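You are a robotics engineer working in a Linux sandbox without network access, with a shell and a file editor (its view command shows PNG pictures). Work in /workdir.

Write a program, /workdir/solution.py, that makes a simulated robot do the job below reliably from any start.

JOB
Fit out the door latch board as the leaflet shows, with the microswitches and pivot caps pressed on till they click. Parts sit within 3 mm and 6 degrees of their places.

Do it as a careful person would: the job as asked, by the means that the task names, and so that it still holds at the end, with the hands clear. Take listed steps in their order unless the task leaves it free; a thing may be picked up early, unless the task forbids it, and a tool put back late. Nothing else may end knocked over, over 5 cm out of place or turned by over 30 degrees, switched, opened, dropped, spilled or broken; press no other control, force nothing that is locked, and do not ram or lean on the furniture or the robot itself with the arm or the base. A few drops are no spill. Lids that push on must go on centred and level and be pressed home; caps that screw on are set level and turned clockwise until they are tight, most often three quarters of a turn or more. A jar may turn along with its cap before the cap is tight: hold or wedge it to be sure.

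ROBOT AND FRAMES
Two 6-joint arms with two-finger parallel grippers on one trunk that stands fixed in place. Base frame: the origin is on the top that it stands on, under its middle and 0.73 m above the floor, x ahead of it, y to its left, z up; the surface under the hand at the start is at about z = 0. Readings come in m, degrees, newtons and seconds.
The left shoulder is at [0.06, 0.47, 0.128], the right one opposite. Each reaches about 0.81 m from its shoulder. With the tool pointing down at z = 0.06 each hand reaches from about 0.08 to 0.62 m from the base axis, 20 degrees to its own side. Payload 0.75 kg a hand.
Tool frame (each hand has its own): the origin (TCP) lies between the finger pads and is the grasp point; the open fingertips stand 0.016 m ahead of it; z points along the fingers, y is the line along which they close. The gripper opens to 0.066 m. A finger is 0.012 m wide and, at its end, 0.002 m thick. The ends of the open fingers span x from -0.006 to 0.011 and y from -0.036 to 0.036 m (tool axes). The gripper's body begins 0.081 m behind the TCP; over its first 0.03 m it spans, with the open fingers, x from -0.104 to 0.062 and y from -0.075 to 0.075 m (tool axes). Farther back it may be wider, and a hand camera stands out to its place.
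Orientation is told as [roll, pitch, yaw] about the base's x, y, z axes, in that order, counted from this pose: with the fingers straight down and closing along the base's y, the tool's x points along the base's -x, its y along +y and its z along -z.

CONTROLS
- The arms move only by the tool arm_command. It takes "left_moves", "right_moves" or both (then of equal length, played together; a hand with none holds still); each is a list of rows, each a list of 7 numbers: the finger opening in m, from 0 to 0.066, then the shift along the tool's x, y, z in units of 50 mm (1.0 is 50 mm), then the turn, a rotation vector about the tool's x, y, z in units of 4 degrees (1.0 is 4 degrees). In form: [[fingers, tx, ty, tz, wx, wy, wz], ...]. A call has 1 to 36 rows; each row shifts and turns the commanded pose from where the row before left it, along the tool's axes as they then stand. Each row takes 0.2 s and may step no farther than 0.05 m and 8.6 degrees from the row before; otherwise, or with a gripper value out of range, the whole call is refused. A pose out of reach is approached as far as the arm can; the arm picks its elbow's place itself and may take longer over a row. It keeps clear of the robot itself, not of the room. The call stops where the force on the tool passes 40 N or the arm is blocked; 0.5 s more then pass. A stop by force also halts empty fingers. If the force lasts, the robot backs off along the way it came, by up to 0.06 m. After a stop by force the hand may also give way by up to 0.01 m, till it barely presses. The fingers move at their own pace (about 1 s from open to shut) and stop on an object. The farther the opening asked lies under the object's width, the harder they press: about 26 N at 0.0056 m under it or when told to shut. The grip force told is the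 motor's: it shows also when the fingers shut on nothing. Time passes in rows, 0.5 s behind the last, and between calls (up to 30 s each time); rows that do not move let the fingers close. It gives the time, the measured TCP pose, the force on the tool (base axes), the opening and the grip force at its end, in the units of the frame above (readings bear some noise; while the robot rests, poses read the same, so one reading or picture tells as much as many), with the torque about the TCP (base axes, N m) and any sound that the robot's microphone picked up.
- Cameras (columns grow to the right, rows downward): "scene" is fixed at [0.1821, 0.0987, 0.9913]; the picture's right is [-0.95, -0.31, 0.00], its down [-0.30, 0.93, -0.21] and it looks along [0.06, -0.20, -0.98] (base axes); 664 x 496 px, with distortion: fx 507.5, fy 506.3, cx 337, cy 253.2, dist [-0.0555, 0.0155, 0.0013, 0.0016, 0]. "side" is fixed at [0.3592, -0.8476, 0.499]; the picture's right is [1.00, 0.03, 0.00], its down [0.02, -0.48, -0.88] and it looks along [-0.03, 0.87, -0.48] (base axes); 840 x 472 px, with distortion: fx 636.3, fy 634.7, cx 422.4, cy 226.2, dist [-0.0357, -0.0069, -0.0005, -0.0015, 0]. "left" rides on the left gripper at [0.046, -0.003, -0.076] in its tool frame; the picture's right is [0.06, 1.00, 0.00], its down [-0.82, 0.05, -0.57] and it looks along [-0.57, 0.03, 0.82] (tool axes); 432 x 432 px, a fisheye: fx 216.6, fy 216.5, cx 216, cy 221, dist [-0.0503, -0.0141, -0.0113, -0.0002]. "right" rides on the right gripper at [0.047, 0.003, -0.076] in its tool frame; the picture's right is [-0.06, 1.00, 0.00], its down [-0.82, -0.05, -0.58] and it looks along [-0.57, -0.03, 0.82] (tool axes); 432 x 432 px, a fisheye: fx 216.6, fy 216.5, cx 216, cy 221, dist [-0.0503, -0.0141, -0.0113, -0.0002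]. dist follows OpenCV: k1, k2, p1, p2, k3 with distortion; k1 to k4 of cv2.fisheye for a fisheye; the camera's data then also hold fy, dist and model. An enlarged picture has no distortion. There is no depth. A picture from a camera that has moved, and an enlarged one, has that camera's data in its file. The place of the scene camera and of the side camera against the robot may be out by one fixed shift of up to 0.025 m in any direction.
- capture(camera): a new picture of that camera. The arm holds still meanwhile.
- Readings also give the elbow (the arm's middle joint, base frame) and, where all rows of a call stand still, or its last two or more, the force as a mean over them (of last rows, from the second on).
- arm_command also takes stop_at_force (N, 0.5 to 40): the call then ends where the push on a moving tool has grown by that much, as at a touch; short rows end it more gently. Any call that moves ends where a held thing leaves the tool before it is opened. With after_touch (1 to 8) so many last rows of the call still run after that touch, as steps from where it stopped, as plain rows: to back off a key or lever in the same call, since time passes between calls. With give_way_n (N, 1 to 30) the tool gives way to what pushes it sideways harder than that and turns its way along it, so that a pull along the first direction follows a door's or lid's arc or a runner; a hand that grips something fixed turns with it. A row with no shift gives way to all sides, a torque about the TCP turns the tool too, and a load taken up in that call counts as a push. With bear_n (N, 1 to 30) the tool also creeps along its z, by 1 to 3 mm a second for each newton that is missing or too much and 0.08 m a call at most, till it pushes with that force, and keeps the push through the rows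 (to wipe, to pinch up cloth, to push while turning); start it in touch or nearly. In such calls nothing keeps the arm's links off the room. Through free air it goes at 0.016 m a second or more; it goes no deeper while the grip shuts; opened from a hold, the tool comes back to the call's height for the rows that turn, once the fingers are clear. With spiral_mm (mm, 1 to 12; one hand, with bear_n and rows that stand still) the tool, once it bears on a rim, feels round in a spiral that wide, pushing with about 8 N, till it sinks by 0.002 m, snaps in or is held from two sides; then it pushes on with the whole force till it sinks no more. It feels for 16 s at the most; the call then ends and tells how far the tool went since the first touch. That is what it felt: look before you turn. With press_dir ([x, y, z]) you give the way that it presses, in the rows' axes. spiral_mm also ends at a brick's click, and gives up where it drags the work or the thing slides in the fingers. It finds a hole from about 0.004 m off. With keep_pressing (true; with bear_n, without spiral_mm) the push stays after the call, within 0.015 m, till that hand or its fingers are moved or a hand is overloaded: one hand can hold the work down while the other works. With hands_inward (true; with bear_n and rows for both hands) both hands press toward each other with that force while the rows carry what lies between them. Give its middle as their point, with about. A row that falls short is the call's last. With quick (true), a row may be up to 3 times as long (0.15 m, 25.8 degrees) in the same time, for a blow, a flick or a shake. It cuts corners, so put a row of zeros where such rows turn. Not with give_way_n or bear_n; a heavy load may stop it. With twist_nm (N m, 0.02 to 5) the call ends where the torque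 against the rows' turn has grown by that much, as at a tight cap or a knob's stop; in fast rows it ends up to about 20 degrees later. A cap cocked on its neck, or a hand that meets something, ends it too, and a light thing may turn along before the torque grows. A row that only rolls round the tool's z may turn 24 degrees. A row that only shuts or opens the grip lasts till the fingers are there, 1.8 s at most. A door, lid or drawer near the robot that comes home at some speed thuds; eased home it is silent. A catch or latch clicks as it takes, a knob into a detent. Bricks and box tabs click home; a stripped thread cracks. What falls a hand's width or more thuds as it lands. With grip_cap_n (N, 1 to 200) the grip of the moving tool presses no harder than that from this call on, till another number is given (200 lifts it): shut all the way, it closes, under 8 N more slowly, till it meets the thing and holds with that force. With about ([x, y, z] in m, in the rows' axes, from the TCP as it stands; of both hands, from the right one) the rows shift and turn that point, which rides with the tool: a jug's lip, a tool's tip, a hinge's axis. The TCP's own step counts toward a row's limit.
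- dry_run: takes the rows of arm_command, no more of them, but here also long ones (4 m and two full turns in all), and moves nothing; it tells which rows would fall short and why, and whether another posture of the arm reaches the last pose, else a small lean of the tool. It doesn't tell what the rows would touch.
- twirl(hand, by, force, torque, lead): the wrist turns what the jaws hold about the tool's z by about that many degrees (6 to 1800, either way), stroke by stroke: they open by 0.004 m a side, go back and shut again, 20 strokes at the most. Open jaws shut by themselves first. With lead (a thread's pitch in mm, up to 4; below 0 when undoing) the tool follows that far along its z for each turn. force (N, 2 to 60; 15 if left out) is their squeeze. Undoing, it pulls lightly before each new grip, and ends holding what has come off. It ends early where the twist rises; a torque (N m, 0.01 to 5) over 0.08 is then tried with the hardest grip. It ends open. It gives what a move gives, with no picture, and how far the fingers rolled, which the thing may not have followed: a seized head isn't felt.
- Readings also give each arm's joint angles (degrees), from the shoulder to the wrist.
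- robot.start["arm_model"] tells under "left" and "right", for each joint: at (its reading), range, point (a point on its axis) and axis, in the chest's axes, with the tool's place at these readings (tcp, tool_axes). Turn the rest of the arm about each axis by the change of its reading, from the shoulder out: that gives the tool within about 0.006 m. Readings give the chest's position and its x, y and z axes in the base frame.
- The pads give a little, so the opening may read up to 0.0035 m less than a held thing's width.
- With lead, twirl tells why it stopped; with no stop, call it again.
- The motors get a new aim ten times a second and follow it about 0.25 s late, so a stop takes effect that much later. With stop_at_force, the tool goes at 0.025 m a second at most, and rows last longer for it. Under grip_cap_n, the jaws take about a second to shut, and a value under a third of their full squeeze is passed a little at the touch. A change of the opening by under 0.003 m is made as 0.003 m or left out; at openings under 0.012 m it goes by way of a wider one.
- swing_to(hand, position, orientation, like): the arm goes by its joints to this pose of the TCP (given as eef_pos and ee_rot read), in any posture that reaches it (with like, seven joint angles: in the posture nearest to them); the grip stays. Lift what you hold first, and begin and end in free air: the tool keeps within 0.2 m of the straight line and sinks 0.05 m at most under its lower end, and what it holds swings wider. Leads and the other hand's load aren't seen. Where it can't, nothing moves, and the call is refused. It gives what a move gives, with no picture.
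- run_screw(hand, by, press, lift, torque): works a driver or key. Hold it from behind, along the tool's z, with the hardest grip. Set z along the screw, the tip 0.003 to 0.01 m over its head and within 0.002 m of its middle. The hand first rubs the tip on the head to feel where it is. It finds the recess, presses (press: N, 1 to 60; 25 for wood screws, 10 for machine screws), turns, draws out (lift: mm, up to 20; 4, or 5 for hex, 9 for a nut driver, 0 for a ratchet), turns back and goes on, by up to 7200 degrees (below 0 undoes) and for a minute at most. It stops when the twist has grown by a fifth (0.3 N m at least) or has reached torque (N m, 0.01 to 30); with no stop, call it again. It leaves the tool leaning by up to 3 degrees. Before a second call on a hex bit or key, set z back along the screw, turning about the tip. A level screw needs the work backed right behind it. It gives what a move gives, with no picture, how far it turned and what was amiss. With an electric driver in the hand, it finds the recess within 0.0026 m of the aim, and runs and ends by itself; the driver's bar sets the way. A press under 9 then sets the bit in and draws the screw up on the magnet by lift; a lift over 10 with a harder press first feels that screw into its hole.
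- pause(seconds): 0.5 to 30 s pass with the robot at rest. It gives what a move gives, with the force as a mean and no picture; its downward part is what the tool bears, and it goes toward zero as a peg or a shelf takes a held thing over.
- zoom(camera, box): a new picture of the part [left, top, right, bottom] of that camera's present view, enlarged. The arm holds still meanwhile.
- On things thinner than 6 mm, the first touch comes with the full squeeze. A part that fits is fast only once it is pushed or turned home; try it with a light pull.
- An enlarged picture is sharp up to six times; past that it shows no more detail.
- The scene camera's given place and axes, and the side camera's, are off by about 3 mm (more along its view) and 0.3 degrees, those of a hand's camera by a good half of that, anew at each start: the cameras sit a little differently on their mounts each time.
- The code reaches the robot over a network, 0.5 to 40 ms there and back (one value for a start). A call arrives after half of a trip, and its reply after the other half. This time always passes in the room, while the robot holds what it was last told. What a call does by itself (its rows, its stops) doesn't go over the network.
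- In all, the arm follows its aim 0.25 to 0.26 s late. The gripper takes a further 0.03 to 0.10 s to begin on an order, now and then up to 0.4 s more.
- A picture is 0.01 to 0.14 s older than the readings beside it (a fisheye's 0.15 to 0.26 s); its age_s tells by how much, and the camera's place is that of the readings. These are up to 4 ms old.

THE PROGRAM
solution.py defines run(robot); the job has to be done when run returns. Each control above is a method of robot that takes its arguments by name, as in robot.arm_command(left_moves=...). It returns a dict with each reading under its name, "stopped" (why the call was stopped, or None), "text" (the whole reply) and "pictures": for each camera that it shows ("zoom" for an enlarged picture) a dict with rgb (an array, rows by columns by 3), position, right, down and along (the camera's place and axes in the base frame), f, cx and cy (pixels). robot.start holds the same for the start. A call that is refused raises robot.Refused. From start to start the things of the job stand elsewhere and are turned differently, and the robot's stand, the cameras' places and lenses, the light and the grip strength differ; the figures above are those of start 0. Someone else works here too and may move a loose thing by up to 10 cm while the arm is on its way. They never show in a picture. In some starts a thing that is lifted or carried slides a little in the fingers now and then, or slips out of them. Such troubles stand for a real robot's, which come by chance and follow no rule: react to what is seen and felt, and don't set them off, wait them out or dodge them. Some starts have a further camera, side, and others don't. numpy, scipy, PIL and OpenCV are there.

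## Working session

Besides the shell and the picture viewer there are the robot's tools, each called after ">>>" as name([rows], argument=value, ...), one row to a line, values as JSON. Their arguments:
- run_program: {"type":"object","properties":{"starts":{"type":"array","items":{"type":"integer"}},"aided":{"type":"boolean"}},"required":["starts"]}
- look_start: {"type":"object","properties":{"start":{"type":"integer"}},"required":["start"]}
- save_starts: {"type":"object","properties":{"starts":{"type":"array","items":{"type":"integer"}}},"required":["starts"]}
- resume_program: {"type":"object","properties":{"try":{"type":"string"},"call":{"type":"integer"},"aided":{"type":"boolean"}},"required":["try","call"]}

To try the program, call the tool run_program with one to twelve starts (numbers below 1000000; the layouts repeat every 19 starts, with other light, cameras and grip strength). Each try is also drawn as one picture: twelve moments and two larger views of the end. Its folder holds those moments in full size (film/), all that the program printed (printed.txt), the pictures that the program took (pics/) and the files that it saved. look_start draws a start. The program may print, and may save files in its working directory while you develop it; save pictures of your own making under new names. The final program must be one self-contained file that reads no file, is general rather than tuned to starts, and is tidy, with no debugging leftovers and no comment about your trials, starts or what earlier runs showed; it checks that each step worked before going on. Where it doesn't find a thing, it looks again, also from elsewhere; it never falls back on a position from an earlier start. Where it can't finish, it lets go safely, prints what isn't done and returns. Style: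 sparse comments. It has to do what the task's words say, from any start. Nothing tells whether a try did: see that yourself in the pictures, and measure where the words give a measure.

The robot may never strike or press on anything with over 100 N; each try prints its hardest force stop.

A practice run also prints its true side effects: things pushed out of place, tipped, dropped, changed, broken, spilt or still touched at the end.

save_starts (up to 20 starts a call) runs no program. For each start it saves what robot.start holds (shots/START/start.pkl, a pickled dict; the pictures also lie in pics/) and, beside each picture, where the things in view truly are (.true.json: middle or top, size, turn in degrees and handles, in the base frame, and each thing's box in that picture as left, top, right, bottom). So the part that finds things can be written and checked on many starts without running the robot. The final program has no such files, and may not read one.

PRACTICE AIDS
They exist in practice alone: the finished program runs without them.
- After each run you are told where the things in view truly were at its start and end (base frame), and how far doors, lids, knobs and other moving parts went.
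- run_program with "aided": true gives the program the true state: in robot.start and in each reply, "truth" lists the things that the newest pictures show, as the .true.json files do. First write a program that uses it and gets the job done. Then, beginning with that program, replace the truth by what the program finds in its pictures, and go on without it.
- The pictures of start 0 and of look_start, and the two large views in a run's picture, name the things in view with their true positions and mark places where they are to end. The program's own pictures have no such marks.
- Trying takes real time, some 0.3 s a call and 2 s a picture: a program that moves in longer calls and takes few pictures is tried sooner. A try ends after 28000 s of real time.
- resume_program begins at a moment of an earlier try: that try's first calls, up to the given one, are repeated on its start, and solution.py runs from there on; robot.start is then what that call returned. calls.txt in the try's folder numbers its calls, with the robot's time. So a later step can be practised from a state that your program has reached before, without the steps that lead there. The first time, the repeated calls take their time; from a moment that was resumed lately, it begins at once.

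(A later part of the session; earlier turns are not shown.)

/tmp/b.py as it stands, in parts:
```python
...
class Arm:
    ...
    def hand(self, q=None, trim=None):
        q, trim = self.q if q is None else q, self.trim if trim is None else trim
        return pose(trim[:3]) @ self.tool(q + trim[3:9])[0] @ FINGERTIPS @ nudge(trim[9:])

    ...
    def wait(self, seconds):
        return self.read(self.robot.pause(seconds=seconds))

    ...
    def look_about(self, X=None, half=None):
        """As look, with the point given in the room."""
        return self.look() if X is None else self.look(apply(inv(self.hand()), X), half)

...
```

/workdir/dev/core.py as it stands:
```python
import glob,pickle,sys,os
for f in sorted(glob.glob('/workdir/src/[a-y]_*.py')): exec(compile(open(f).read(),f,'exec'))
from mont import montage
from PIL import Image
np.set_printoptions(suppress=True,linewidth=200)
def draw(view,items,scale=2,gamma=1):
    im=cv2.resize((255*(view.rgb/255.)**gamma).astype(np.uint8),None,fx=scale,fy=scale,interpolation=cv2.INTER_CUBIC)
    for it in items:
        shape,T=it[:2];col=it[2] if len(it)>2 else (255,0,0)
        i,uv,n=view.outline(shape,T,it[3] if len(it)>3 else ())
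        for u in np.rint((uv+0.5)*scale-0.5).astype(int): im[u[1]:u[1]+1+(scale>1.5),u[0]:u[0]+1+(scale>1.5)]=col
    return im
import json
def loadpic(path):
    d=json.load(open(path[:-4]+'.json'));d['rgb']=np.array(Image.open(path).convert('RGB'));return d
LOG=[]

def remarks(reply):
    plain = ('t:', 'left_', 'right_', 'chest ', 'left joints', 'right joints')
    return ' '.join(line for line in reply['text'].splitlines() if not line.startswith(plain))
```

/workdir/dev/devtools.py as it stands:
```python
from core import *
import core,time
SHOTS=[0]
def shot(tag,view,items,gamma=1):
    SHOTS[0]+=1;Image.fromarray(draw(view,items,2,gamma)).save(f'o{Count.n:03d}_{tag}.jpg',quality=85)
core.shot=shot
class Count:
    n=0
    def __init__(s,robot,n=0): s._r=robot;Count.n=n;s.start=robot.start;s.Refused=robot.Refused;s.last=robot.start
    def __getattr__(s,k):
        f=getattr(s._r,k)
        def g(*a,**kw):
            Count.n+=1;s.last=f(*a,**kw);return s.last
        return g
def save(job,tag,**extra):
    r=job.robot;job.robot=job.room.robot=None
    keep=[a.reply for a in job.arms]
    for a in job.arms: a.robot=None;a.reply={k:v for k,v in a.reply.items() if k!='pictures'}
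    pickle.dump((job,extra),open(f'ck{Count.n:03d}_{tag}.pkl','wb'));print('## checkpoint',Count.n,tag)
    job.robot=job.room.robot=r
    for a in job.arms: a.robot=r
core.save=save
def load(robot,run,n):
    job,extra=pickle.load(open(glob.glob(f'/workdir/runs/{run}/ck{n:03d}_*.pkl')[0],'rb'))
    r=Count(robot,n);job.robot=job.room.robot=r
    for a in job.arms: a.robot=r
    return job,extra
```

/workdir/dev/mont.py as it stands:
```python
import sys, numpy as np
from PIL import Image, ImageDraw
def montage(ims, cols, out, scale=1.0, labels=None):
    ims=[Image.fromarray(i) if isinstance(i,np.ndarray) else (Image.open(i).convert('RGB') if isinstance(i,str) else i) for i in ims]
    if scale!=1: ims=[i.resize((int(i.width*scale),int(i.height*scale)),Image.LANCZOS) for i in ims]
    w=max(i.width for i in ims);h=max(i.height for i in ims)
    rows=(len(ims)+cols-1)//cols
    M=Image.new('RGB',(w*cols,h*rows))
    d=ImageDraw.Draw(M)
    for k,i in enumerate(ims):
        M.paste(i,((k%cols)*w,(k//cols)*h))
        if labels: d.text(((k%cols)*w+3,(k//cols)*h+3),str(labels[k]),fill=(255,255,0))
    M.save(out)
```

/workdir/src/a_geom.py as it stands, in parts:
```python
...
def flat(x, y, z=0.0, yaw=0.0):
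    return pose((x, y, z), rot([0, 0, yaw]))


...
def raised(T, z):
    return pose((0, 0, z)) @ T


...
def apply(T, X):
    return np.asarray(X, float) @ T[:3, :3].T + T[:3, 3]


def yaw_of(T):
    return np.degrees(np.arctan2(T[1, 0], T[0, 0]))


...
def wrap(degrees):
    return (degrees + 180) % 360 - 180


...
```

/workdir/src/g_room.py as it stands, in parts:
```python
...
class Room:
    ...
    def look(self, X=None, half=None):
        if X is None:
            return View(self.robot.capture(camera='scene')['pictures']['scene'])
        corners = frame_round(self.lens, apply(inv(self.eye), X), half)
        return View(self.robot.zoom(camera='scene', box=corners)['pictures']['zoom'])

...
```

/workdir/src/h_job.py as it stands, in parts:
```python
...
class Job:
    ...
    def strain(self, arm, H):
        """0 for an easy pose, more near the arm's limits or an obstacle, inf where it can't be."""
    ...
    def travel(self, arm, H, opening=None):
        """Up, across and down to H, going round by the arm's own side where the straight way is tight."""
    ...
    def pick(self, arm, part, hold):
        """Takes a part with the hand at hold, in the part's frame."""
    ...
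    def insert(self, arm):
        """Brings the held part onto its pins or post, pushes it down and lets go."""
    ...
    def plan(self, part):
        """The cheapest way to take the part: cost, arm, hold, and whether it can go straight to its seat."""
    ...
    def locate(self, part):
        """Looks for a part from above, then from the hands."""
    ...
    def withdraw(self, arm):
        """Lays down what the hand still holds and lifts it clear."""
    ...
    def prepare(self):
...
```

```bash
cd /workdir && cat src/h_job.py
```

```text
# ---------------------------------------------------------------- the job

SAFE = 62.0
RELAY = 4.0


def fit_board(views, T, slack, others=()):
    """Fits the board in a whole view of the hand's camera and an enlarged one."""
    spread = slack * np.array([2, 2, 2, 0.6, 0.6, 0.6])
    rough = fit_shape(BOARD, views[:1], T, spread, (8, 6, 4, 3), others)
    return fit_shape(BOARD, views, rough.T, spread, (5, 3, 2), others, T)


class Job:
    def __init__(self, robot):
        self.robot, self.room = robot, Room(robot)
        self.arms = [Arm(robot, side) for side in ('left', 'right')]

    # ------------------------------------------------------------ getting about

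    def strain(self, arm, H):
        """0 for an easy pose, more near the arm's limits or an obstacle, inf where it can't be."""
        worst = 0.0
        for T in (H, at_height(H, max(H[2, 3], SAFE) + 8)):
            q = arm.solve(T)
            if q is None or q[2] < 24:
                return np.inf
            worst = max(worst, max(42 - q[2], 0) ** 2 / 30 + max(abs(q[5]) - 150, 0) ** 2 / 100)
        room = self.room.headroom(arm, H)
        return worst + max(25 - room, 0) ** 2 / 100 if room > -8 else np.inf

    def travel(self, arm, H, opening=None):
        """Up, across and down to H, going round by the arm's own side where the straight way is tight."""
        if arm.hand()[2, 3] < SAFE - 12:
            self.rise(arm, SAFE - 6 - arm.hand()[2, 3])
        start = arm.within_reach(at_height(arm.hand(), max(arm.hand()[2, 3], SAFE + 8)))
        end = at_height(H, max(H[2, 3], SAFE + 8))
        need = min(15, self.room.headroom(arm, start) - 3, self.room.headroom(arm, end) - 3)
        routes = [[end]]
        for x, y in itertools.product((270, 330, 210), (0.35, 0.15, 0.55)):
            via = np.array([x, y * arm.pivots[0, 1], (start[2, 3] + end[2, 3]) / 2])
            routes += [[flat(*via, yaw_of(start)), flat(*via, yaw_of(end)), end]]
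            routes += [[flat(*via, yaw_of(T)), end] for T in (start, end)]
        for route in routes:
            path = [arm.solve(start)]
            for A, B in zip([start] + route, route):
                leg = arm.line(A, B, path[-1], 25)
                if leg is None or min(self.room.headroom(arm, arm.hand(q)) for q in leg) < need:
                    break
                path += leg
            else:
                arm.run(path, opening)
                if H[2, 3] < arm.hand()[2, 3] - 6:
                    arm.shift(H, 12)
                return
        raise Setback('no free way')

    def park(self, arm):
        if norm(arm.hand(arm.aim)[:3, 3] - arm.rest[:3, 3]) > 40:
            self.travel(arm, arm.rest, opening=66)

    # ------------------------------------------------------------ the board, from the hand

    def fitted_parts(self, board):
        return [(p.shape, board @ p.goal, 1.0) for p in self.room.parts if p.fitted]

    def calibrate(self, arm):
        """Learns how far the arm's readings are out, from views of the board."""
        board, records, sightings = self.room.board, [], []
        side = np.sign(apply(inv(board), arm.pivots[0])[0])
        for x, y, z, wrist in ((50, -25, 120, 0), (80, 0, 95, 60), (30, -10, 80, 120), (90, 10, 75, -50), (40, 0, 80, -100),
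                               (70, -20, 150, 20)):
            centre = apply(board, (side * x, y, z))
            outward = np.degrees(np.arctan2(*(centre - arm.pivots[0])[1::-1]))
            choices = [flat(*(centre + t * unit((arm.pivots[0] - centre) * (1, 1, 0))), outward + wrist) for t in (0, 25, 50, 75)]
            self.travel(arm, min(choices, key=lambda H: self.strain(arm, H)), opening=66)
            arm.wait(0.5)
            if not records and not arm.find_fingers():
                continue
            views = [arm.look(), arm.look(apply(inv(arm.hand()), centre * (1, 1, 0) + (0, 0, PLATE)), 95)]
            told = inv(arm.eye()) @ board
            reaches = (25, 15, 10, 6, 4) if records else (70, 50, 35, 20, 12, 8, 5)
            rough = fit_shape(BOARD_TOP, [mat_view(views[0])], told, (20, 20, 20, 4, 4, 4), reaches).T
            fit = max((fit_board(views, T, 3) for T in (told, rough)), key=lambda fit: fit.quality)
            print('   cal', round(fit.quality, 2), offset(arm.eye(), board @ inv(fit.T)).round(1))  #DEV
            if fit.quality > 0.6:
                records.append(views)
                sightings.append((arm.q, fit))
                arm.learn(board, sightings)
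        sightings = [(q, fit_board(views, inv(arm.hand(q) @ arm.mount) @ board, 1)) for (q, _), views in zip(sightings, records)]
        sightings = [(q, fit) for q, fit in sightings if fit.quality > 0.6]
        misses = arm.learn(board, sightings) if sightings else []
        print('   trim', arm.trim.round(1), np.round(misses, 1), np.round([fit.quality for _, fit in sightings], 2))  #DEV
        return np.less(misses, 2.5).sum() >= 4

    def sight_board(self, arm, X, held=()):
        """The board's pose as the arm reckons it just now; X is the point of the hand's frame that matters."""
        views = [arm.look(), arm.look(X, 100)]
        T = inv(arm.eye()) @ self.room.board
        fit = fit_board(views, T, 1, self.fitted_parts(T) + list(held))
        print('   board', round(fit.quality, 2), offset(arm.hand(), self.room.board @ inv(fit.T) @ inv(arm.mount)).round(2))  #DEV
        shot('board', views[1], [(BOARD, fit.T, (255, 0, 0), self.fitted_parts(T) + list(held))] + [(s, P, (0, 0, 255)) for s, P, _ in held])  #DEV
        if fit.quality < 0.5:
            raise Setback('the board is not made out')
        return arm.eye() @ fit.T

    def sight_held(self, arm):
        """Updates the pose of the part in the hand, in which it may have slid."""
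        part, held = arm.load, arm.held
        grip, half = pose(part.grip), min(85, 2 * part.shape.radius + 15)
        near = [(0, 0, yaw) for yaw in (-4, 0, 4)]
        far = list(itertools.product([0], range(-36, 37, 12), range(-36, 37, 6)))
        for turns, span, half in ((near, 40, half), (far, 70, half + 25)):
            view = arm.look(apply(held, part.shape.centre), half)
            starts = [inv(arm.mount) @ held @ grip @ pose(R=rot(turn)) @ inv(grip) for turn in turns]
            starts = [inv(arm.mount) @ held] + [T for _, T in search_shape(part.shape, view, starts, span, keep=5)]
            spread = (3, 3, 3, 2, 4, 0.01 if part.shape is CAP else 5)
            fit = max((fit_shape(part.shape, [view], T, spread, (10, 7, 5, 3, 2)) for T in starts), key=lambda fit: fit.quality)
            print('   held', round(fit.quality, 2), offset(held, arm.mount @ fit.T).round(1), 'gap', round(arm.gap, 1))  #DEV
            shot('held', view, [(part.shape, fit.T)], 0.7)  #DEV
            if fit.quality > (0.65 if turns is near else 0.5):
                arm.held = arm.mount @ fit.T
                return True
        return False

    # ------------------------------------------------------------ picking up

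    def sight_lying(self, arm, part, span, any_way=False):
        """Updates a part's place from the hand's camera."""
        centre = apply(inv(arm.hand()) @ part.place, part.shape.centre)
        half = np.clip(230 * (part.shape.radius + span + 4) / norm(centre - arm.mount[:3, 3]), 40, 130)
        view = arm.look(centre, half)
        fit = fit_lying(part, view, arm.eye(), at_height(part.place, 0), span, any_way)
        place = arm.eye() @ fit.T
        print('   lying', round(fit.quality, 2), offset(part.place, place).round(1))  #DEV
        shot('lying', view, [(part.shape, fit.T)])  #DEV
        if fit.quality < 0.58 or not part.looks_right(view, fit.T):
            return False
        part.place = flat(*place[:3, 3], yaw_of(place))
        return True

    def pick(self, arm, part, hold):
        """Takes a part with the hand at hold, in the part's frame."""
        def above(z):
            return raised(part.place @ hold, z)

        self.travel(arm, above(45), opening=part.opening)
        arm.wait(0.5)
        if not self.sight_lying(arm, part, 15):
            raise Setback('it is not where it was')
        arm.shift(above(24))
        arm.settle(above(20), 2, 4, 1.5, 3)
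        if not self.sight_lying(arm, part, 5):
            raise Setback('it is not where it was')
        part.failed_holds.append(hold)
        self.lower(arm, above(0), 1.0 if self.crowding(part, above(0)) else 2.0)
        print('   at grip', offset(arm.hand(), above(0)).round(1), arm.force)  #DEV
        arm.grip(0)
        print('   gap', arm.gap, remarks(arm.reply))  #DEV
        if abs(arm.gap + 1.3 - part.width) > 2:
            raise Setback('the fingers missed it')
        arm.load, arm.held, part.failed_holds = part, inv(arm.hand()) @ part.place, []
        arm.held[1, 3] -= apply(arm.held, part.grip)[1]
        self.rise(arm, 16)
        if not self.sight_held(arm):
            raise Setback('it is not made out in the hand')

    def lower(self, arm, H, across=2.0):
        """Comes down to H in short steps that keep the hand over it, or till it touches."""
        before = np.inf
        log = ''  #DEV
        for _ in range(24):
            miss = offset(arm.hand(), H)
            high, over = -miss[2], norm(miss[:2]) < across or arm.load
            log += '(%.1f %.1f %.1f F%.0f)' % (*twist(inv(H) @ arm.hand())[:2], high, arm.force[2])  #DEV
            if arm.force[2] > (7 if before - high < 0.4 and high < 5 else 13) or (-2 < high < 1 and over):
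                break
            arm.shift(raised(H, high - min(0.8 * high, 3 * across if over or high > 18 else 1)))
            before = high
        if across < 2 or len(log) > 250 or norm(miss[:3]) > 3: print('   lower', log)  #DEV
        miss = offset(arm.hand(), H)
        if max(norm(miss[:2]), -miss[2]) > (9 if arm.load else 3):
            raise Setback('the hand does not get down to its place')

    def rise(self, arm, by):
        """Goes straight up, in spite of the joints' play."""
        H = raised(arm.hand(), by)
        for _ in range(10):
            short = H[2, 3] - arm.hand()[2, 3]
            if short < 3:
                return
            arm.shift(arm.within_reach(raised(H, min(short, 10) - short)))
        raise Setback('the hand does not come up')

    def let_go(self, arm, opening, by):
        for _ in range(2):
            arm.relax()
        arm.load = None
        arm.grip(opening)
        self.rise(arm, by)

    def set_down(self, arm):
        """Lays the held part where a hand can take it well for its seat."""
        part, spot = arm.load, self.relay_spot(arm)
        self.travel(arm, raised(spot @ inv(arm.held), 22))
        arm.wait(0.5)
        self.sight_held(arm)
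        self.lower(arm, raised(spot @ inv(arm.held), -2.5))
        place = arm.hand() @ arm.held
        part.place = flat(*place[:2, 3], 0, yaw_of(place))
        self.let_go(arm, part.opening + 6, 22)

    # ------------------------------------------------------------ fitting

    def thread(self, arm, part, H):
        """Feels the part onto its pins or post; H is the hand's pose with the part home."""
        free, touches = 0.0, 0
        log = ''  #DEV
        for _ in range(30):
            miss = offset(arm.hand(), H)
            over, push = -miss[2] - part.entry, arm.force[2] - free
            log += '(%.1f %.1f %.1f F%.0f)' % (*twist(inv(H) @ arm.hand())[:2], over, arm.force[2])  #DEV
            if over < -2.5 or touches > 12:
                break
            if over > 4:
                free, sink = np.clip(arm.force[2], free, 6), min(over - 3, 4)
            elif over > 1.2 and norm(miss[:2]) > 0.9 and push < 2:
                sink = 0.8
            else:
                sink, touches = np.clip(3.2 - push, -1, 2), touches + 1
            arm.shift(at_height(H, arm.hand()[2, 3] - sink))
        print('   thread', log)  #DEV
        return over < -2.5

    def press(self, arm, H, most):
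        """Pushes straight down to H and on, till a click, a force of most or the fingers' sliding."""
        log = ''  #DEV
        for _ in range(30):
            miss = offset(arm.hand(), H)
            log += '(%.1f F%.0f)' % (-miss[2], arm.force[2])  #DEV
            if arm.clicked or norm(arm.force) > 37 or arm.force[2] > most or miss[2] > 2.2:
                break
            step = np.r_[0.08 * arm.force[:2], -np.clip((most - arm.force[2]) / 2, 1.5, 3.5)]
            arm.shift(pose(arm.hand()[:3, 3] + step, rot(miss[3:] / 2) @ arm.hand()[:3, :3]))
        print('   press', log, arm.clicked, arm.force)  #DEV
        return arm.hand()[2, 3] - H[2, 3]

    def insert(self, arm):
        """Brings the held part onto its pins or post, pushes it down and lets go."""
        part = arm.load
        self.travel(arm, raised(self.room.board @ part.goal @ inv(arm.held), part.entry + 16))
        for _ in range(4):
            arm.wait(0.5)
            if not self.sight_held(arm):
                raise Setback('it is not made out in the hand')
            board = self.sight_board(arm, (0, 0, -18), [(part.shape, inv(arm.mount) @ arm.held, 1.0)])
            H = board @ part.goal @ inv(arm.held)
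            save(self, 'hover', arm=self.arms.index(arm), part=self.room.parts.index(part), B=board)  #DEV
            arm.clicked = False
            if self.thread(arm, part, H):
                if self.press(arm, H, 33 if part.clicks else 10) < (2.6 if part.clicks else 2) or arm.clicked:
                    part.place, part.threaded = self.room.board @ part.goal, True
                    return self.let_go(arm, part.opening, 24)
                arm.relax()
            self.rise(arm, H[2, 3] + part.entry + 12 - arm.hand()[2, 3])
        raise Setback('it does not go on')

    def sight_seated(self, arm, part):
        """The board's pose, and the shift and turn of the part from its place on it (None if it isn't there)."""
        arm.wait(0.5)
        T = inv(arm.eye()) @ self.room.board @ part.goal
        centre = apply(arm.mount @ T, part.shape.centre)
        board = self.sight_board(arm, centre, [(part.shape, T, 1.0)])
        T = inv(arm.eye()) @ board @ part.goal
        view = arm.look(centre, np.clip(230 * (part.shape.radius + 6) / norm(apply(T, part.shape.centre)), 40, 100))
        spread, others = (1, 1, 2, 2, 2, 0.01 if part.shape is CAP else 3), self.fitted_parts(T @ inv(part.goal))
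        fit = max((fit_shape(part.shape, [view], T @ pose((0, 0, z)), spread, (10, 7, 5, 3, 2), others) for z in (0, 2.5)),
                  key=lambda fit: fit.quality)
        print('   check', round(fit.quality, 2), twist(inv(T) @ fit.T).round(1))  #DEV
        shot('check', view, [(part.shape, fit.T)], 0.7)  #DEV
        return board, twist(inv(T) @ fit.T) if fit.quality > 0.45 else None

    def push_home(self, arm, part, board):
        """Presses on the part's top with the fingertips: shut, or astride a lever's post."""
        seat = board @ part.goal
        H = flat(*apply(seat, (0, 0, part.height)), yaw_of(arm.hand()))
        arm.grip(0 if part.clicks else 8)
        arm.settle(raised(H, 10), 1, 3)
        self.lower(arm, raised(H, 4))
        self.press(arm, H, 35 if part.clicks else 20)
        self.let_go(arm, arm.opening, 14)
        arm.grip(part.opening)

    def finish(self, arm, part):
        """Makes sure that the part is home: a click is heard, or it is seen right down."""
        for push in range(3):
            board, out = self.sight_seated(arm, part)
            if arm.clicked and part.clicks:
                return
            if out is None or norm(out[:2]) > 2.5 or abs(out[5]) > 5:
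                part.threaded = False
                raise Setback('it is not seen in its place')
            if out[2] < (0.8 if part.clicks else 1.5) and (push or not part.clicks):
                return
            self.push_home(arm, part, board)
        if not arm.clicked:
            raise Setback('it does not go home')

    # ------------------------------------------------------------ planning

    def crowding(self, part, H):
        """0 where the open fingers have room at H, inf where they have none."""
        room = self.room.elbow_room(apply(H, finger_edges(part.opening)), part)
        return max(6 - room, 0) ** 2 / 4 if room > 0.3 else np.inf

    def pick_cost(self, arm, part, H):
        return self.strain(arm, H) + self.crowding(part, H)

    def seat_holds(self, part):
        """Every arm and turn of the hand that can bring the part to its seat, with its cost."""
        costs = [(self.strain(arm, self.room.board @ part.goal @ part.hold(turn)), arm, turn)
                 for arm in self.arms for turn in part.turns]
        return sorted((c for c in costs if np.isfinite(c[0])), key=lambda c: c[0])

    def plan(self, part):
        """The cheapest way to take the part: cost, arm, hold, and whether it can go straight to its seat."""
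        onward = {(arm, turn): cost for cost, arm, turn in self.seat_holds(part)}
        leans = [(0, 0)] + list(itertools.product((6, 12, 18, 24), range(0, 360, 45)))
        best = (np.inf, None, None, False)
        for (angle, heading), turn, aside in itertools.product(leans, part.turns, (0, 3, -3, 5.2, -5.2)):
            cost = angle / 6 + max(abs(aside) - 1, 0) ** 2 / 4
            if cost + RELAY * (angle > 0) >= best[0]:
                continue
            hold = part.hold(turn, rot([0, 0, heading]) @ (angle, 0, 0), aside)
            cost += part.misgiving(hold) + self.crowding(part, part.place @ hold)
            for arm in self.arms:
                direct = angle == 0 and onward.get((arm, turn), np.inf) < RELAY + min(onward.values(), default=0)
                total = cost + (onward[arm, turn] - min(onward.values()) if direct else RELAY)
                if total < best[0] and norm((part.place[:3, 3] - arm.pivots[0])[:2]) < 720:
                    best = min(best, (total + self.strain(arm, part.place @ hold), arm, hold, direct), key=lambda way: way[0])
        return best

    def relay_spot(self, arm):
        """A free place for the part in this hand, from which a hand can take it to its seat."""
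        part, held = arm.load, arm.held
        holds, best = self.seat_holds(part), (np.inf, None)
        takers = [taker for cost, taker, _ in holds if cost <= holds[0][0] + 1]
        spots = [np.array([x, y, 0.0]) for x in range(140, 500, 20) for y in range(-300, 301, 20)]

        def awkward(spot):
            reach = [abs(norm((spot - a.pivots[0])[:2]) - 420) for a in (arm, *takers)]
            return max(reach[0], min(reach[1:])) + norm(spot - self.room.board[:3, 3]) / 4

        spots = [spot for spot in spots if self.room.is_free(spot, part.shape.radius + 18, part)]
        for spot in sorted(spots, key=awkward)[:25]:
            for yaw in yaw_of(arm.hand() @ held) + np.array([0, 30, -30, 60, -60, 90, -90, 120, -120, 150, -150, 180]):
                place = flat(*spot, yaw) @ pose(-part.shape.centre * (1, 1, 0))
                cost = self.pick_cost(arm, part, place @ inv(held))
                if cost < best[0]:
                    cost += min(c - holds[0][0] + self.pick_cost(taker, part, place @ part.hold(turn)) for c, taker, turn in holds)
                    best = min(best, (cost, place), key=lambda b: b[0])
                if best[0] < 0.3:
                    return best[1]
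        if best[1] is None:
            raise Setback('no place to lay it down')
        return best[1]

    # ------------------------------------------------------------ the steps

    def use(self, arm):
        for other in self.arms:
            if other is not arm:
                self.park(other)

    def lookouts(self, arm):
        """Poses from which the hand's camera overlooks the table."""
        for x, y, wrist in ((200, 0.35, 0), (330, 0.3, 50), (330, 0.3, -50), (240, 0.3, 130), (240, 0.3, -130)):
            centre = np.array([x, y * arm.pivots[0, 1], 150])
            H = flat(*centre, np.degrees(np.arctan2(*(centre - arm.pivots[0])[1::-1])) + wrist)
            if np.isfinite(self.strain(arm, H)):
                yield H

    def locate(self, part):
        """Looks for a part from above, then from the hands."""
        self.use(None)
        if self.room.find(part, self.room.look, self.room.eye):
            return
        for arm in self.arms:
            self.use(arm)
            for H in self.lookouts(arm):
                self.travel(arm, H, opening=66)
                arm.wait(0.5)
                if self.room.find(part, arm.look_about, arm.eye(), 4):
                    return
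        save(self, 'lost', part=self.room.parts.index(part))  #DEV
        raise Setback('it is not found')

    def attempt(self, part):
        """Brings the part to its seat, or one stage nearer."""
        if part.threaded:
            _, arm, turn = self.seat_holds(part)[0]
            self.use(arm)
            self.travel(arm, raised(part.place @ part.hold(turn), 24), opening=part.opening)
        else:
            if part.place is None:
                self.locate(part)
            cost, arm, hold, direct = self.plan(part)
            print(part.name, twist(part.place).round()[[0, 1, 5]], arm.side, 'direct' if direct else 'relay', round(cost, 1), 'lean', round(tilt_of(hold)), 'aside', round(apply(inv(hold), part.grip)[1]), 'room', round(self.room.elbow_room(apply(part.place, part.shape.points), part)))  #DEV
            if not np.isfinite(cost):
                raise Setback('it is out of reach')
            self.use(arm)
            self.pick(arm, part, hold)
            if not direct:
                return self.set_down(arm)
            self.insert(arm)
        self.finish(arm, part)
        part.fitted = True

    def withdraw(self, arm):
        """Lays down what the hand still holds and lifts it clear."""
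        if arm.load and arm.gap > 4:
            self.set_down(arm)
        arm.load = None
        if arm.hand()[2, 3] < SAFE:
            arm.grip(max(arm.opening, arm.gap + 10, 28))
            self.rise(arm, SAFE - arm.hand()[2, 3])
        arm.anchor()

    def dare(self, what, step, *arguments):
        """Runs a step; tells what went wrong, if anything did."""
        try:
            step(*arguments)
            return True
        except (Setback, self.robot.Refused) as trouble:
            print(f'{what}: {trouble}')
            save(self, 'setback')  #DEV
            return False

    def fit(self, part):
        for _ in range(10):
            if self.dare(part.name, self.attempt, part):
                if part.fitted:
                    return True
                continue
            for arm in self.arms:
                if not any(self.dare(f'{arm.side} hand', self.withdraw, arm) for _ in range(3)):
                    return False
            if not part.threaded:
                part.place = None
        return False

    def share_caps(self):
        """Gives each post the cap that is easier to bring to it."""
        caps = self.room.parts[-2:]
        if all(cap.place is not None for cap in caps):
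            costs = []
            for _ in range(2):
                caps[0].place, caps[1].place = caps[1].place, caps[0].place
                costs.append(sum(self.plan(cap)[0] for cap in caps))
            if costs[0] < costs[1]:
                caps[0].place, caps[1].place = caps[1].place, caps[0].place

    def prepare(self):
        for arm in self.arms:
            arm.move(arm.rest)
        if not self.room.find_board():
            raise Setback('it is not found')
        for part in self.room.parts:
            self.room.find(part, self.room.look, self.room.eye)
        for arm in self.arms:
            if not (self.calibrate(arm) or self.calibrate(arm)):
                raise Setback(f'it is not made out from the {arm.side} hand')
            self.park(arm)
        save(self, 'cal')  #DEV

    def run(self):
        if any(self.dare('latch board', self.prepare) for _ in range(2)):
            for part in self.room.parts:
                if part is self.room.parts[-2]:
                    self.share_caps()
                if not self.fit(part):
                    break
            for arm in self.arms:
                self.dare(f'{arm.side} hand', self.park, arm)
        left = [part.name for part in self.room.parts if not part.fitted]
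        print('Not done: ' + ', '.join(left) if left else 'The latch board is fitted out.')


def run(robot):
    Job(robot).run()
```

```bash
cd /workdir && cat dev/main.py dev/build.py dev/ed.py dev/sum.sh; ls dev; ls runs | tail -30; tail -20 runs/024_start3006/out.txt; ls runs/024_start3006
```

```text
import sys,contextlib; sys.path.insert(0,'/workdir/dev')
from devtools import *
def run(robot):
    job=Job(Count(robot))
    with open('out.txt','w',buffering=1) as f, contextlib.redirect_stdout(f):
        try: job.run()
        finally:
            pickle.dump(LOG,open('log.pkl','wb'))
            print('FITTED',sum(p.fitted for p in job.room.parts))
import glob,sys
s=''.join(l for f in sorted(glob.glob('/workdir/src/[a-y]_*.py')) for l in open(f) if not l.rstrip().endswith('#DEV'))
compile(s,'solution.py','exec')
open(sys.argv[1] if len(sys.argv)>1 else '/workdir/solution.py','w').write(s);print(len(s.splitlines()),'lines')
def sub(f,a,b,cnt=1):
    f='/workdir/src/'+f;s=open(f).read();assert a in s,(f,a);open(f,'w').write(s.replace(a,b,cnt))
def between(f,a,b,new):
    f='/workdir/src/'+f;s=open(f).read();i=s.index(a);j=s.index(b,i) if b else len(s);open(f,'w').write(s[:i]+new+s[j:])
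#!/bin/bash
for d in $(ls -d /workdir/runs/$1_* | sort -V); do echo "== $(basename $d) $(grep FITTED $d/out.txt) snaps $(grep -c 'heard: snap' $d/out.txt) calls $(wc -l < $d/calls.txt)"; grep -E "^[a-zLN].*: |stop:|Error|LOST|thud|heard: [^s]" $d/out.txt | cut -c1-${2:-170} | uniq -c | head -${3:-8}; done
__pycache__
allp.pkl
arm0.py
ba.py
base0.py
board1.pkl
board2.pkl
board3.pkl
boards.pkl
build.py
bviews.pkl
cal.pkl
core.py
devtools.py
ed.py
good_022.py
main.py
mont.py
parts1.pkl
plot.py
pviews.pkl
res15.pkl
shapes.py
slides.py
sum.sh
t1.py
t10.py
t11.py
t12.py
t13.py
t14.py
t15.py
t16.py
t17.py
t18.py
t19.py
t2.py
t20.py
t21.py
t22.py
t23.py
t24.py
t25.py
t3.py
t4.py
t5.py
t6.py
t7.py
t8.py
t9.py
021_start12
022_start2001
022_start2002
022_start2003
022_start2004
022_start2005
022_start2006
022_start2007
022_start2008
022_start2009
022_start2010
022_start2011
022_start2012
023_start2004
023_start2005
023_start2009
023_start2011
023_start2012
024_start3001
024_start3002
024_start3003
024_start3004
024_start3005
024_start3006
024_start3007
024_start3008
024_start3009
024_start3010
024_start3011
024_start3012
   find red microswitch [ 694. -474.] 0.46 True [-12.  -8.]
   find red microswitch [220. 344.] 0.27 False [3. 7.]
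   find red microswitch [434.   0.] 0.29 False [-9. 15.]
   find red microswitch [ 620. -126.] 0.45 False [13. -5.]
   find red microswitch [218. 350.] 0.3 True [-2.  0.]
   find red microswitch [622. 290.] 0.38 True [-17.   6.]
   find red microswitch [218. 350.] 0.32 True [-4. -7.]
   find red microswitch [432.   2.] 0.34 False [-2.  8.]
   find red microswitch [430.  40.] 0.38 False [ -2. -10.]
   find red microswitch [218. 404.] 0.19 False [ 3. 24.]
   find red microswitch [218. 350.] 0.31 True [-14.   5.]
   find red microswitch [218. 344.] 0.48 False [ 5. 12.]
   find red microswitch [434.   2.] 0.41 False [-6. 11.]
   find red microswitch [432.  46.] 0.34 False [ -2. -16.]
   find red microswitch [218. 402.] 0.47 False [  2. -15.]
   find red microswitch [218. 348.] 0.48 True [-3. 15.]
   find red microswitch [218. 408.] 0.42 False [  1. -15.]
   find red microswitch [ 616. -124.] 0.6 True [-0. -3.]
   find red microswitch [596. -62.] 0.5 False [-4.  2.]
FITTED 1
calls.txt
ck081_cal.pkl
ck085_setback.pkl
ck123_hover.pkl
ck170_setback.pkl
film
film.png
log.pkl
o085_lying.jpg
o099_lying.jpg
o103_lying.jpg
o113_held.jpg
o121_held.jpg
o123_board.jpg
o146_board.jpg
o147_check.jpg
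o153_lying.jpg
o156_lying.jpg
o165_held.jpg
out.txt
pics
printed.txt
solution.py
```

```bash
cd /workdir && cat dev/devtools.py; cat runs/024_start3006/out.txt | cut -c1-200; cat runs/024_start3006/printed.txt | tail -30; ls runs/024_start3006/pics | tail -70 | tr '\n' ' '
```

```text
from core import *
import core,time
SHOTS=[0]
def shot(tag,view,items,gamma=1):
    SHOTS[0]+=1;Image.fromarray(draw(view,items,2,gamma)).save(f'o{Count.n:03d}_{tag}.jpg',quality=85)
core.shot=shot
class Count:
    n=0
    def __init__(s,robot,n=0): s._r=robot;Count.n=n;s.start=robot.start;s.Refused=robot.Refused;s.last=robot.start
    def __getattr__(s,k):
        f=getattr(s._r,k)
        def g(*a,**kw):
            Count.n+=1;s.last=f(*a,**kw);return s.last
        return g
def save(job,tag,**extra):
    r=job.robot;job.robot=job.room.robot=None
    keep=[a.reply for a in job.arms]
    for a in job.arms: a.robot=None;a.reply={k:v for k,v in a.reply.items() if k!='pictures'}
    pickle.dump((job,extra),open(f'ck{Count.n:03d}_{tag}.pkl','wb'));print('## checkpoint',Count.n,tag)
    job.robot=job.room.robot=r
    for a in job.arms: a.robot=r
core.save=save
def load(robot,run,n):
    job,extra=pickle.load(open(glob.glob(f'/workdir/runs/{run}/ck{n:03d}_*.pkl')[0],'rb'))
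    r=Count(robot,n);job.robot=job.room.robot=r
    for a in job.arms: a.robot=r
    return job,extra
board 0.83 [319.  -21.    2.7  -0.2   0.2 -89.8]
   find grey microswitch [110.  20.] 0.74 True [1. 6.]
   find grey microswitch [668. 412.] 0.33 True [-1.  3.]
   find grey microswitch [500. 418.] 0.36 True [24.  3.]
   find grey microswitch [56.  8.] 0.47 True [-16.  11.]
   find grey microswitch [536. 172.] 0.33 True [11.  8.]
   find grey microswitch [ 554. -230.] 0.41 True [ 6. 10.]
   find grey microswitch [492. 534.] 0.3 True [ 3. -2.]
   find grey microswitch [18. 50.] 0.39 True [-14.  -3.]
   find red microswitch [ 294. -270.] 0.94 True [-3. -2.]
   find blue microswitch [414.  98.] 0.95 True [2. 2.]
   find orange latch lever [432.   8.] 0.76 True [-5. 12.]
   find yellow latch lever [220. -42.] 0.77 True [3. 8.]
   find first pivot cap [ 412. -186.] 0.9 True [ 1. -1.]
   find second pivot cap [ 274. -392.] 0.87 True [1. 0.]
   fingers 0.55 [ 0.7  1.9 -2.8 -0.2 -0.1  0.2]
   cal 0.8 [12.2 14.8  2.8 -1.6  2.  -3.8]
   cal 0.85 [ 1.1  0.6  1.1 -0.1  0.6 -0.1]
   cal 0.84 [ 1.9 -0.8  0.   0.3  0.2  0.1]
   cal 0.8 [ 0.7 -0.5  0.2  0.1  0.3  0. ]
   cal 0.87 [ 0.6  0.3 -0.1  0.   0.1  0.1]
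   cal 0.8 [-2.2  2.5 -1.4 -0.5 -0.5 -0.1]
   trim [ 9.8 10.6 -0.3 -0.9 -0.4 -0.   2.8  0.4 -4.8 -0.3  0.3 -0.1 -0.1 -0.  -0.1] [0.4 0.4 0.2 0.3 0.3 0.6] [0.8  0.85 0.84 0.8  0.87 0.8 ]
   fingers 0.55 [ 1.2  0.7  0.2  0.1 -0.  -0.1]
   cal 0.87 [ 5.  10.3  3.   2.1  0.2 -2.5]
   cal 0.87 [ 1.  -0.  -0.3 -0.1  0.1  0.1]
   cal 0.87 [-0.4  0.3 -0.1 -0.   0.1  0. ]
   cal 0.9 [ 0.2  1.1 -0.1 -0.3  0.2 -0.1]
   cal 0.9 [-0.   0.  -0.1 -0.  -0.  -0. ]
   cal 0.84 [ 0.2 -0.8 -0.5  0.1 -0.   0. ]
   trim [ 7.2  6.7 -0.1 -0.1 -0.4 -0.2  1.2 -1.   2.1 -0.3  0.  -0.1 -0.  -0.1 -0. ] [0.4 0.3 0.2 0.4 0.1 0.3] [0.87 0.87 0.87 0.9  0.9  0.84]
## checkpoint 81 cal
grey microswitch [108.  21.  83.] right relay 13.1 lean 12 aside 0 room 94
   lying 0.05 [  8.6  23.8  -0.1   0.    0.  173.5]
grey microswitch: it is not where it was
## checkpoint 85 setback
   find grey microswitch [160.  80.] 0.81 True [-0.  5.]
grey microswitch [159.  80. 104.] left direct 0.1 lean 0 aside 0 room 80
   lying 0.88 [-0.2  1.6  1.2 -0.  -0.   0.1]
   lying 0.83 [ 0.1  0.1 -0.1 -0.   0.   0.1]
   at grip [-1.  -1.1  0.3 -0.2  0.1 -0.1] [0.9 1.  2.4]
   gap 16.8 
   held 0.89 [ 0.2 -0.2 -0.7 -0.8 -0.3  0.1] gap 16.8
   held 0.87 [-0.   0.1 -0.   1.   0.3  0.3] gap 16.8
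   board 0.86 [ 0.09  0.05 -0.15 -0.08  0.18  0.03]
## checkpoint 123 hover
   thread (-3.5 -1.6 19.9 F1)(1.8 -3.3 12.6 F1)(0.7 -1.4 10.4 F1)(-0.1 -0.3 7.6 F2)(0.5 0.2 4.4 F2)(0.6 0.5 1.9 F1)(-0.5 1.3 -0.2 F2)(-0.8 0.7 -0.7 F2)(-0.4 0.1 -3.1 F1)
    heard: snap 159.3
   press (4.2 F1)(1.8 F6)(1.7 F12)(1.6 F15)(1.6 F18)(0.5 F20) True [-2.6  5.6 19.5]
   board 0.85 [ 0.37  0.17 -0.   -0.04  0.1   0.02]
   check 0.85 [-0.  -0.   0.7  0.6  0.4  0.1]
red microswitch [ 293. -268.  -97.] right direct 0.0 lean 0 aside 0 room 92
   lying 0.94 [ 0.4  0.3  2.1 -0.  -0.  -0. ]
   lying 0.93 [ 0.1 -0.2 -0.1 -0.  -0.  -0. ]
   at grip [-0.2  1.2 -0.1  0.2  0.1 -0.1] [-1.   0.5  2.3]
   gap 16.8 
   held 0.93 [ 0.1  0.  -0.1  0.2 -0.   0.2] gap 16.8
   stop: stopped in row 16 (right hand): the held thing left the tool; the commanded pose is now the measured one | stopped in row 16 (right hand): the held thing left the tool; the commanded pose is 
red microswitch: it slipped out of the fingers
## checkpoint 170 setback
   find red microswitch [218. 350.] 0.34 True [-0. -0.]
   find red microswitch [588. 328.] 0.37 True [  0. -11.]
   find red microswitch [434.   2.] 0.3 False [-3.  9.]
   find red microswitch [428.  40.] 0.33 False [  1. -11.]
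   find red microswitch [594. 280.] 0.4 True [-0.  6.]
   find red microswitch [218. 404.] 0.22 False [-10. -14.]
   find red microswitch [ 686. -532.] 0.41 True [7. 8.]
   find red microswitch [ 694. -474.] 0.46 True [-12.  -8.]
   find red microswitch [220. 344.] 0.27 False [3. 7.]
   find red microswitch [434.   0.] 0.29 False [-9. 15.]
   find red microswitch [ 620. -126.] 0.45 False [13. -5.]
   find red microswitch [218. 350.] 0.3 True [-2.  0.]
   find red microswitch [622. 290.] 0.38 True [-17.   6.]
   find red microswitch [218. 350.] 0.32 True [-4. -7.]
   find red microswitch [432.   2.] 0.34 False [-2.  8.]
   find red microswitch [430.  40.] 0.38 False [ -2. -10.]
   find red microswitch [218. 404.] 0.19 False [ 3. 24.]
   find red microswitch [218. 350.] 0.31 True [-14.   5.]
   find red microswitch [218. 344.] 0.48 False [ 5. 12.]
   find red microswitch [434.   2.] 0.41 False [-6. 11.]
   find red microswitch [432.  46.] 0.34 False [ -2. -16.]
   find red microswitch [218. 402.] 0.47 False [  2. -15.]
   find red microswitch [218. 348.] 0.48 True [-3. 15.]
   find red microswitch [218. 408.] 0.42 False [  1. -15.]
   find red microswitch [ 616. -124.] 0.6 True [-0. -3.]
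   find red microswitch [596. -62.] 0.5 False [-4.  2.]
FITTED 1
Traceback (most recent call last):
  File "solution.py", line 6, in run
    try: job.run()
         ~~~~~~~^^
  File "/workdir/src/h_job.py", line 483, in run
    if not self.fit(part):
           ~~~~~~~~^^^^^^
  File "/workdir/src/h_job.py", line 443, in fit
    if self.dare(part.name, self.attempt, part):
       ~~~~~~~~~^^^^^^^^^^^^^^^^^^^^^^^^^^^^^^^
  File "/workdir/src/h_job.py", line 434, in dare
    step(*arguments)
    ~~~~^^^^^^^^^^^^
  File "/workdir/src/h_job.py", line 410, in attempt
    print(part.name, twist(part.place).round()[[0, 1, 5]], arm.side, 'direct' if direct else 'relay', round(cost, 1), 'lean', round(tilt_of(hold)), 'aside', round(apply(inv(hold), part.grip)[1]), 'room', round(self.room.elbow_room(apply(part.place, part.shape.points), part)))  #DEV
                                                           ^^^^^^^^
AttributeError: 'NoneType' object has no attribute 'side'
190_zoom.json 190_zoom.png 202_scene.json 202_scene.png 203_zoom.json 203_zoom.png 204_zoom.json 204_zoom.png 205_zoom.json 205_zoom.png 206_zoom.json 206_zoom.png 207_zoom.json 207_zoom.png 208_zoom.json 208_zoom.png 209_zoom.json 209_zoom.png 210_zoom.json 210_zoom.png 213_left.json 213_left.png 214_zoom.json 214_zoom.png 215_zoom.json 215_zoom.png 216_zoom.json 216_zoom.png 220_left.json 220_left.png 221_zoom.json 221_zoom.png 222_zoom.json 222_zoom.png 225_left.json 225_left.png 229_left.json 229_left.png 230_zoom.json 230_zoom.png 231_zoom.json 231_zoom.png 232_zoom.json 232_zoom.png 233_zoom.json 233_zoom.png 238_left.json 238_left.png 239_zoom.json 239_zoom.png 243_right.json 243_right.png 244_zoom.json 244_zoom.png 245_zoom.json 245_zoom.png 246_zoom.json 246_zoom.png 247_zoom.json 247_zoom.png 251_right.json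 251_right.png 252_zoom.json 252_zoom.png 253_zoom.json 253_zoom.png 254_zoom.json 254_zoom.png 255_zoom.json 255_zoom.png 
```

View /workdir/runs/024_start3006/film.png

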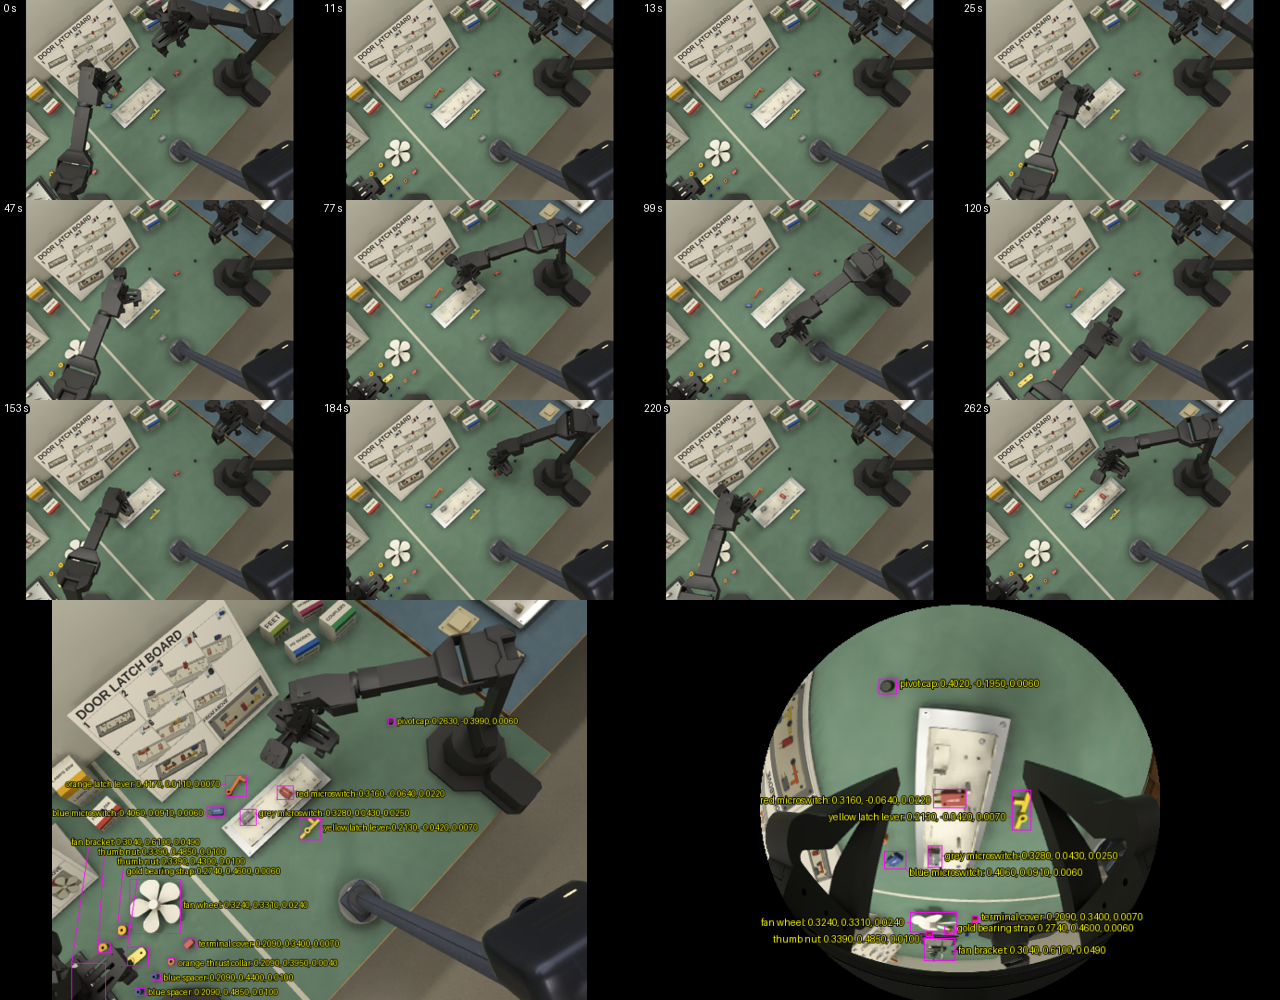

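```bash
cd /workdir && cat dev/core.py | head -60; python - <<'E'
import json,glob
f=sorted(glob.glob('shots/*/pics/*scene.true.json'))[0]
print(json.dumps(json.load(open(f)))[:1500])
E
tail -5 runs/024_start3006/calls.txt; sed -n 165,172p runs/024_start3006/calls.txt | cut -c1-250
```

```text
import glob,pickle,sys,os
for f in sorted(glob.glob('/workdir/src/[a-y]_*.py')): exec(compile(open(f).read(),f,'exec'))
from mont import montage
from PIL import Image
np.set_printoptions(suppress=True,linewidth=200)
def draw(view,items,scale=2,gamma=1):
    im=cv2.resize((255*(view.rgb/255.)**gamma).astype(np.uint8),None,fx=scale,fy=scale,interpolation=cv2.INTER_CUBIC)
    for it in items:
        shape,T=it[:2];col=it[2] if len(it)>2 else (255,0,0)
        i,uv,n=view.outline(shape,T,it[3] if len(it)>3 else ())
        for u in np.rint((uv+0.5)*scale-0.5).astype(int): im[u[1]:u[1]+1+(scale>1.5),u[0]:u[0]+1+(scale>1.5)]=col
    return im
import json
def loadpic(path):
    d=json.load(open(path[:-4]+'.json'));d['rgb']=np.array(Image.open(path).convert('RGB'));return d
LOG=[]

def remarks(reply):
    plain = ('t:', 'left_', 'right_', 'chest ', 'left joints', 'right joints')
    return ' '.join(line for line in reply['text'].splitlines() if not line.startswith(plain))
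{"time_s": 0.0, "things": [{"name": "orange latch lever", "centre": [0.469, -0.185, 0.007], "size": [0.062, 0.028, 0.014], "yaw": 72.0, "tilt": 0, "foot_top_z": [0.0, 0.014], "box": [237, 166, 264, 192]}, {"name": "yellow latch lever", "centre": [0.178, -0.028, 0.007], "size": [0.065, 0.028, 0.014], "yaw": 116.0, "tilt": 0, "foot_top_z": [0.0, 0.014], "box": [357, 280, 373, 314]}, {"name": "grey microswitch", "centre": [0.295, 0.135, 0.006], "size": [0.04, 0.021, 0.011], "yaw": 68.0, "tilt": 0, "foot_top_z": [0.0, 0.011], "box": [271, 348, 291, 370]}, {"name": "red microswitch", "centre": [0.149, -0.175, 0.006], "size": [0.021, 0.04, 0.011], "yaw": 32.0, "tilt": 0, "foot_top_z": [0.0, 0.011], "box": [393, 220, 407, 241]}, {"name": "blue microswitch", "centre": [0.442, 0.171, 0.006], "size": [0.04, 0.021, 0.011], "yaw": 56.0, "tilt": 0, "foot_top_z": [0.0, 0.011], "box": [190, 343, 212, 362]}, {"name": "pivot cap", "centre": [0.488, -0.047, 0.006], "size": [0.015, 0.015, 0.012], "yaw": -14.0, "tilt": 0, "foot_top_z": [0.0, 0.012], "box": [214, 236, 222, 243]}, {"name": "pivot cap", "centre": [0.193, -0.365, 0.006], "size": [0.015, 0.015, 0.012], "yaw": 98.0, "tilt": 0, "foot_top_z": [0.0, 0.012], "box": [401, 137, 409, 145]}, {"name": "fan wheel", "centre": [0.374, 0.281, 0.024], "size": [0.117, 0.12, 0.048], "yaw": -90.0, "tilt": 0, "foot_top_z": [0.0, 0.048], "box": [179, 391, 244, 459]}, {"name": "terminal cover", "centre": [0.259, 0.29, 0.007], "size": [0.021, 0.013, 0.014
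220 261.2 s capture
221 261.6 s zoom
222 261.8 s zoom
223 262.1 s zoom
224 262.4 s zoom
165 191.9 s zoom
166 193.2 s arm_command
167 194.4 s arm_command
168 195.5 s arm_command
169 196.4 s arm_command
170 200.6 s arm_command
171 201.3 s swing_to
172 202.9 s arm_command
```

```bash
cd /workdir && cat >> dev/devtools.py <<'E'

class Dropper(Count):
    """Practice only: opens the fingers somewhere on a long carry."""
    def __init__(s,robot,n=0,seed=0):
        super().__init__(robot,n);s.armed=None;s.rng=np.random.default_rng(seed);s.job=None;s.truth={}
    def __getattr__(s,k):
        g=Count.__getattr__(s,k)
        def h(*a,**kw):
            if k=='arm_command' and s.armed is not None:
                for arm in s.job.arms:
                    rows=kw.get(arm.side+'_moves')
                    if rows and arm.load is s.armed and len(rows)>5 and norm(np.sum(rows,0)[1:3])>1 and arm.hand()[2,3]>50:
                        r=int(np.clip(len(rows)-2-s.rng.integers(0,5) if s.rng.random()<0.7 else s.rng.integers(1,len(rows)-2),1,99))
                        rows=[list(x) for x in rows[:r+2]]
                        for x in rows[max(r-1,0):]: x[0]=(arm.load.width+6)/1000
                        g(**{arm.side+'_moves':rows})
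                        out=g(**{arm.side+'_moves':[[0]*7]*3});out['stopped']='DROPPED (practice)';s.armed=None
                        return out
            out=g(*a,**kw)
            if isinstance(out,dict) and out.get('truth'): s.truth=out['truth']
            return out
        return h
E
cat > dev/drop1.py <<'E'
import sys,contextlib; sys.path.insert(0,'/workdir/dev')
from devtools import *
def body(robot):
    r=Dropper(robot,seed=int(robot.start['left_eef_pos'][0]*1e4));job=Job(r);r.job=job;room=job.room
    job.prepare();data=[]
    job.use(None);before=room.look()
    for part in room.parts:
        try:
            if part.place is None: job.locate(part)
            cost,arm,hold,direct=job.plan(part)
            job.use(arm);job.pick(arm,part,hold)
            r.armed=part
            try:
                job.travel(arm,raised(room.board@part.goal@inv(arm.held),part.entry+16) if direct else flat(*apply(room.board,(0,0,70)),yaw_of(arm.hand())))
                print('not dropped');job.withdraw(arm);continue
            except Setback as e: print(e)
            where=arm.hand();job.withdraw(arm);job.use(None)
            after=room.look();things=r.truth['things'] if isinstance(r.truth,dict) else r.truth
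            name=part.name.replace('first ','').replace('second ','')
            t=min((t for t in things if t['name']==name),key=lambda t:norm(1000*np.array(t['centre'][:2])-where[:2,3]+arm.trim[:2]))
            c=1000*np.array(t['centre'])+np.r_[arm.trim[:2],0]
            print('DROP',part.name,'hand',apply(inv(room.board),where[:3,3]).round(),'at',apply(inv(room.board),c).round(),'tilt',t['tilt'],t['foot_top_z'])
            zoom=room.look(c,55)
            H=min((flat(*c[:2],SAFE,y) for y in range(0,360,30)),key=lambda H:job.strain(arm,H)+abs(wrap(yaw_of(H)-yaw_of(where)))/1000)
            job.travel(arm,H,opening=50);arm.wait(0.5)
            views=[arm.look(),arm.look_about(c,90)]
            data.append(dict(part=room.parts.index(part),truth=t,c=c,where=where,before=before,after=after,zoom=zoom,scene=room.eye,board=room.board,views=views,eye=arm.eye(),places=[p.place for p in room.parts]))
            part.place=None;before=after
            pickle.dump(data,open('drops.pkl','wb'))
        except Setback as e:
            print(part.name,e)
            for a in job.arms: job.withdraw(a)
def run(robot):
    with open('out.txt','w',buffering=1) as f, contextlib.redirect_stdout(f): body(robot)
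E
cp dev/drop1.py solution.py
```

```text
(no output)
```

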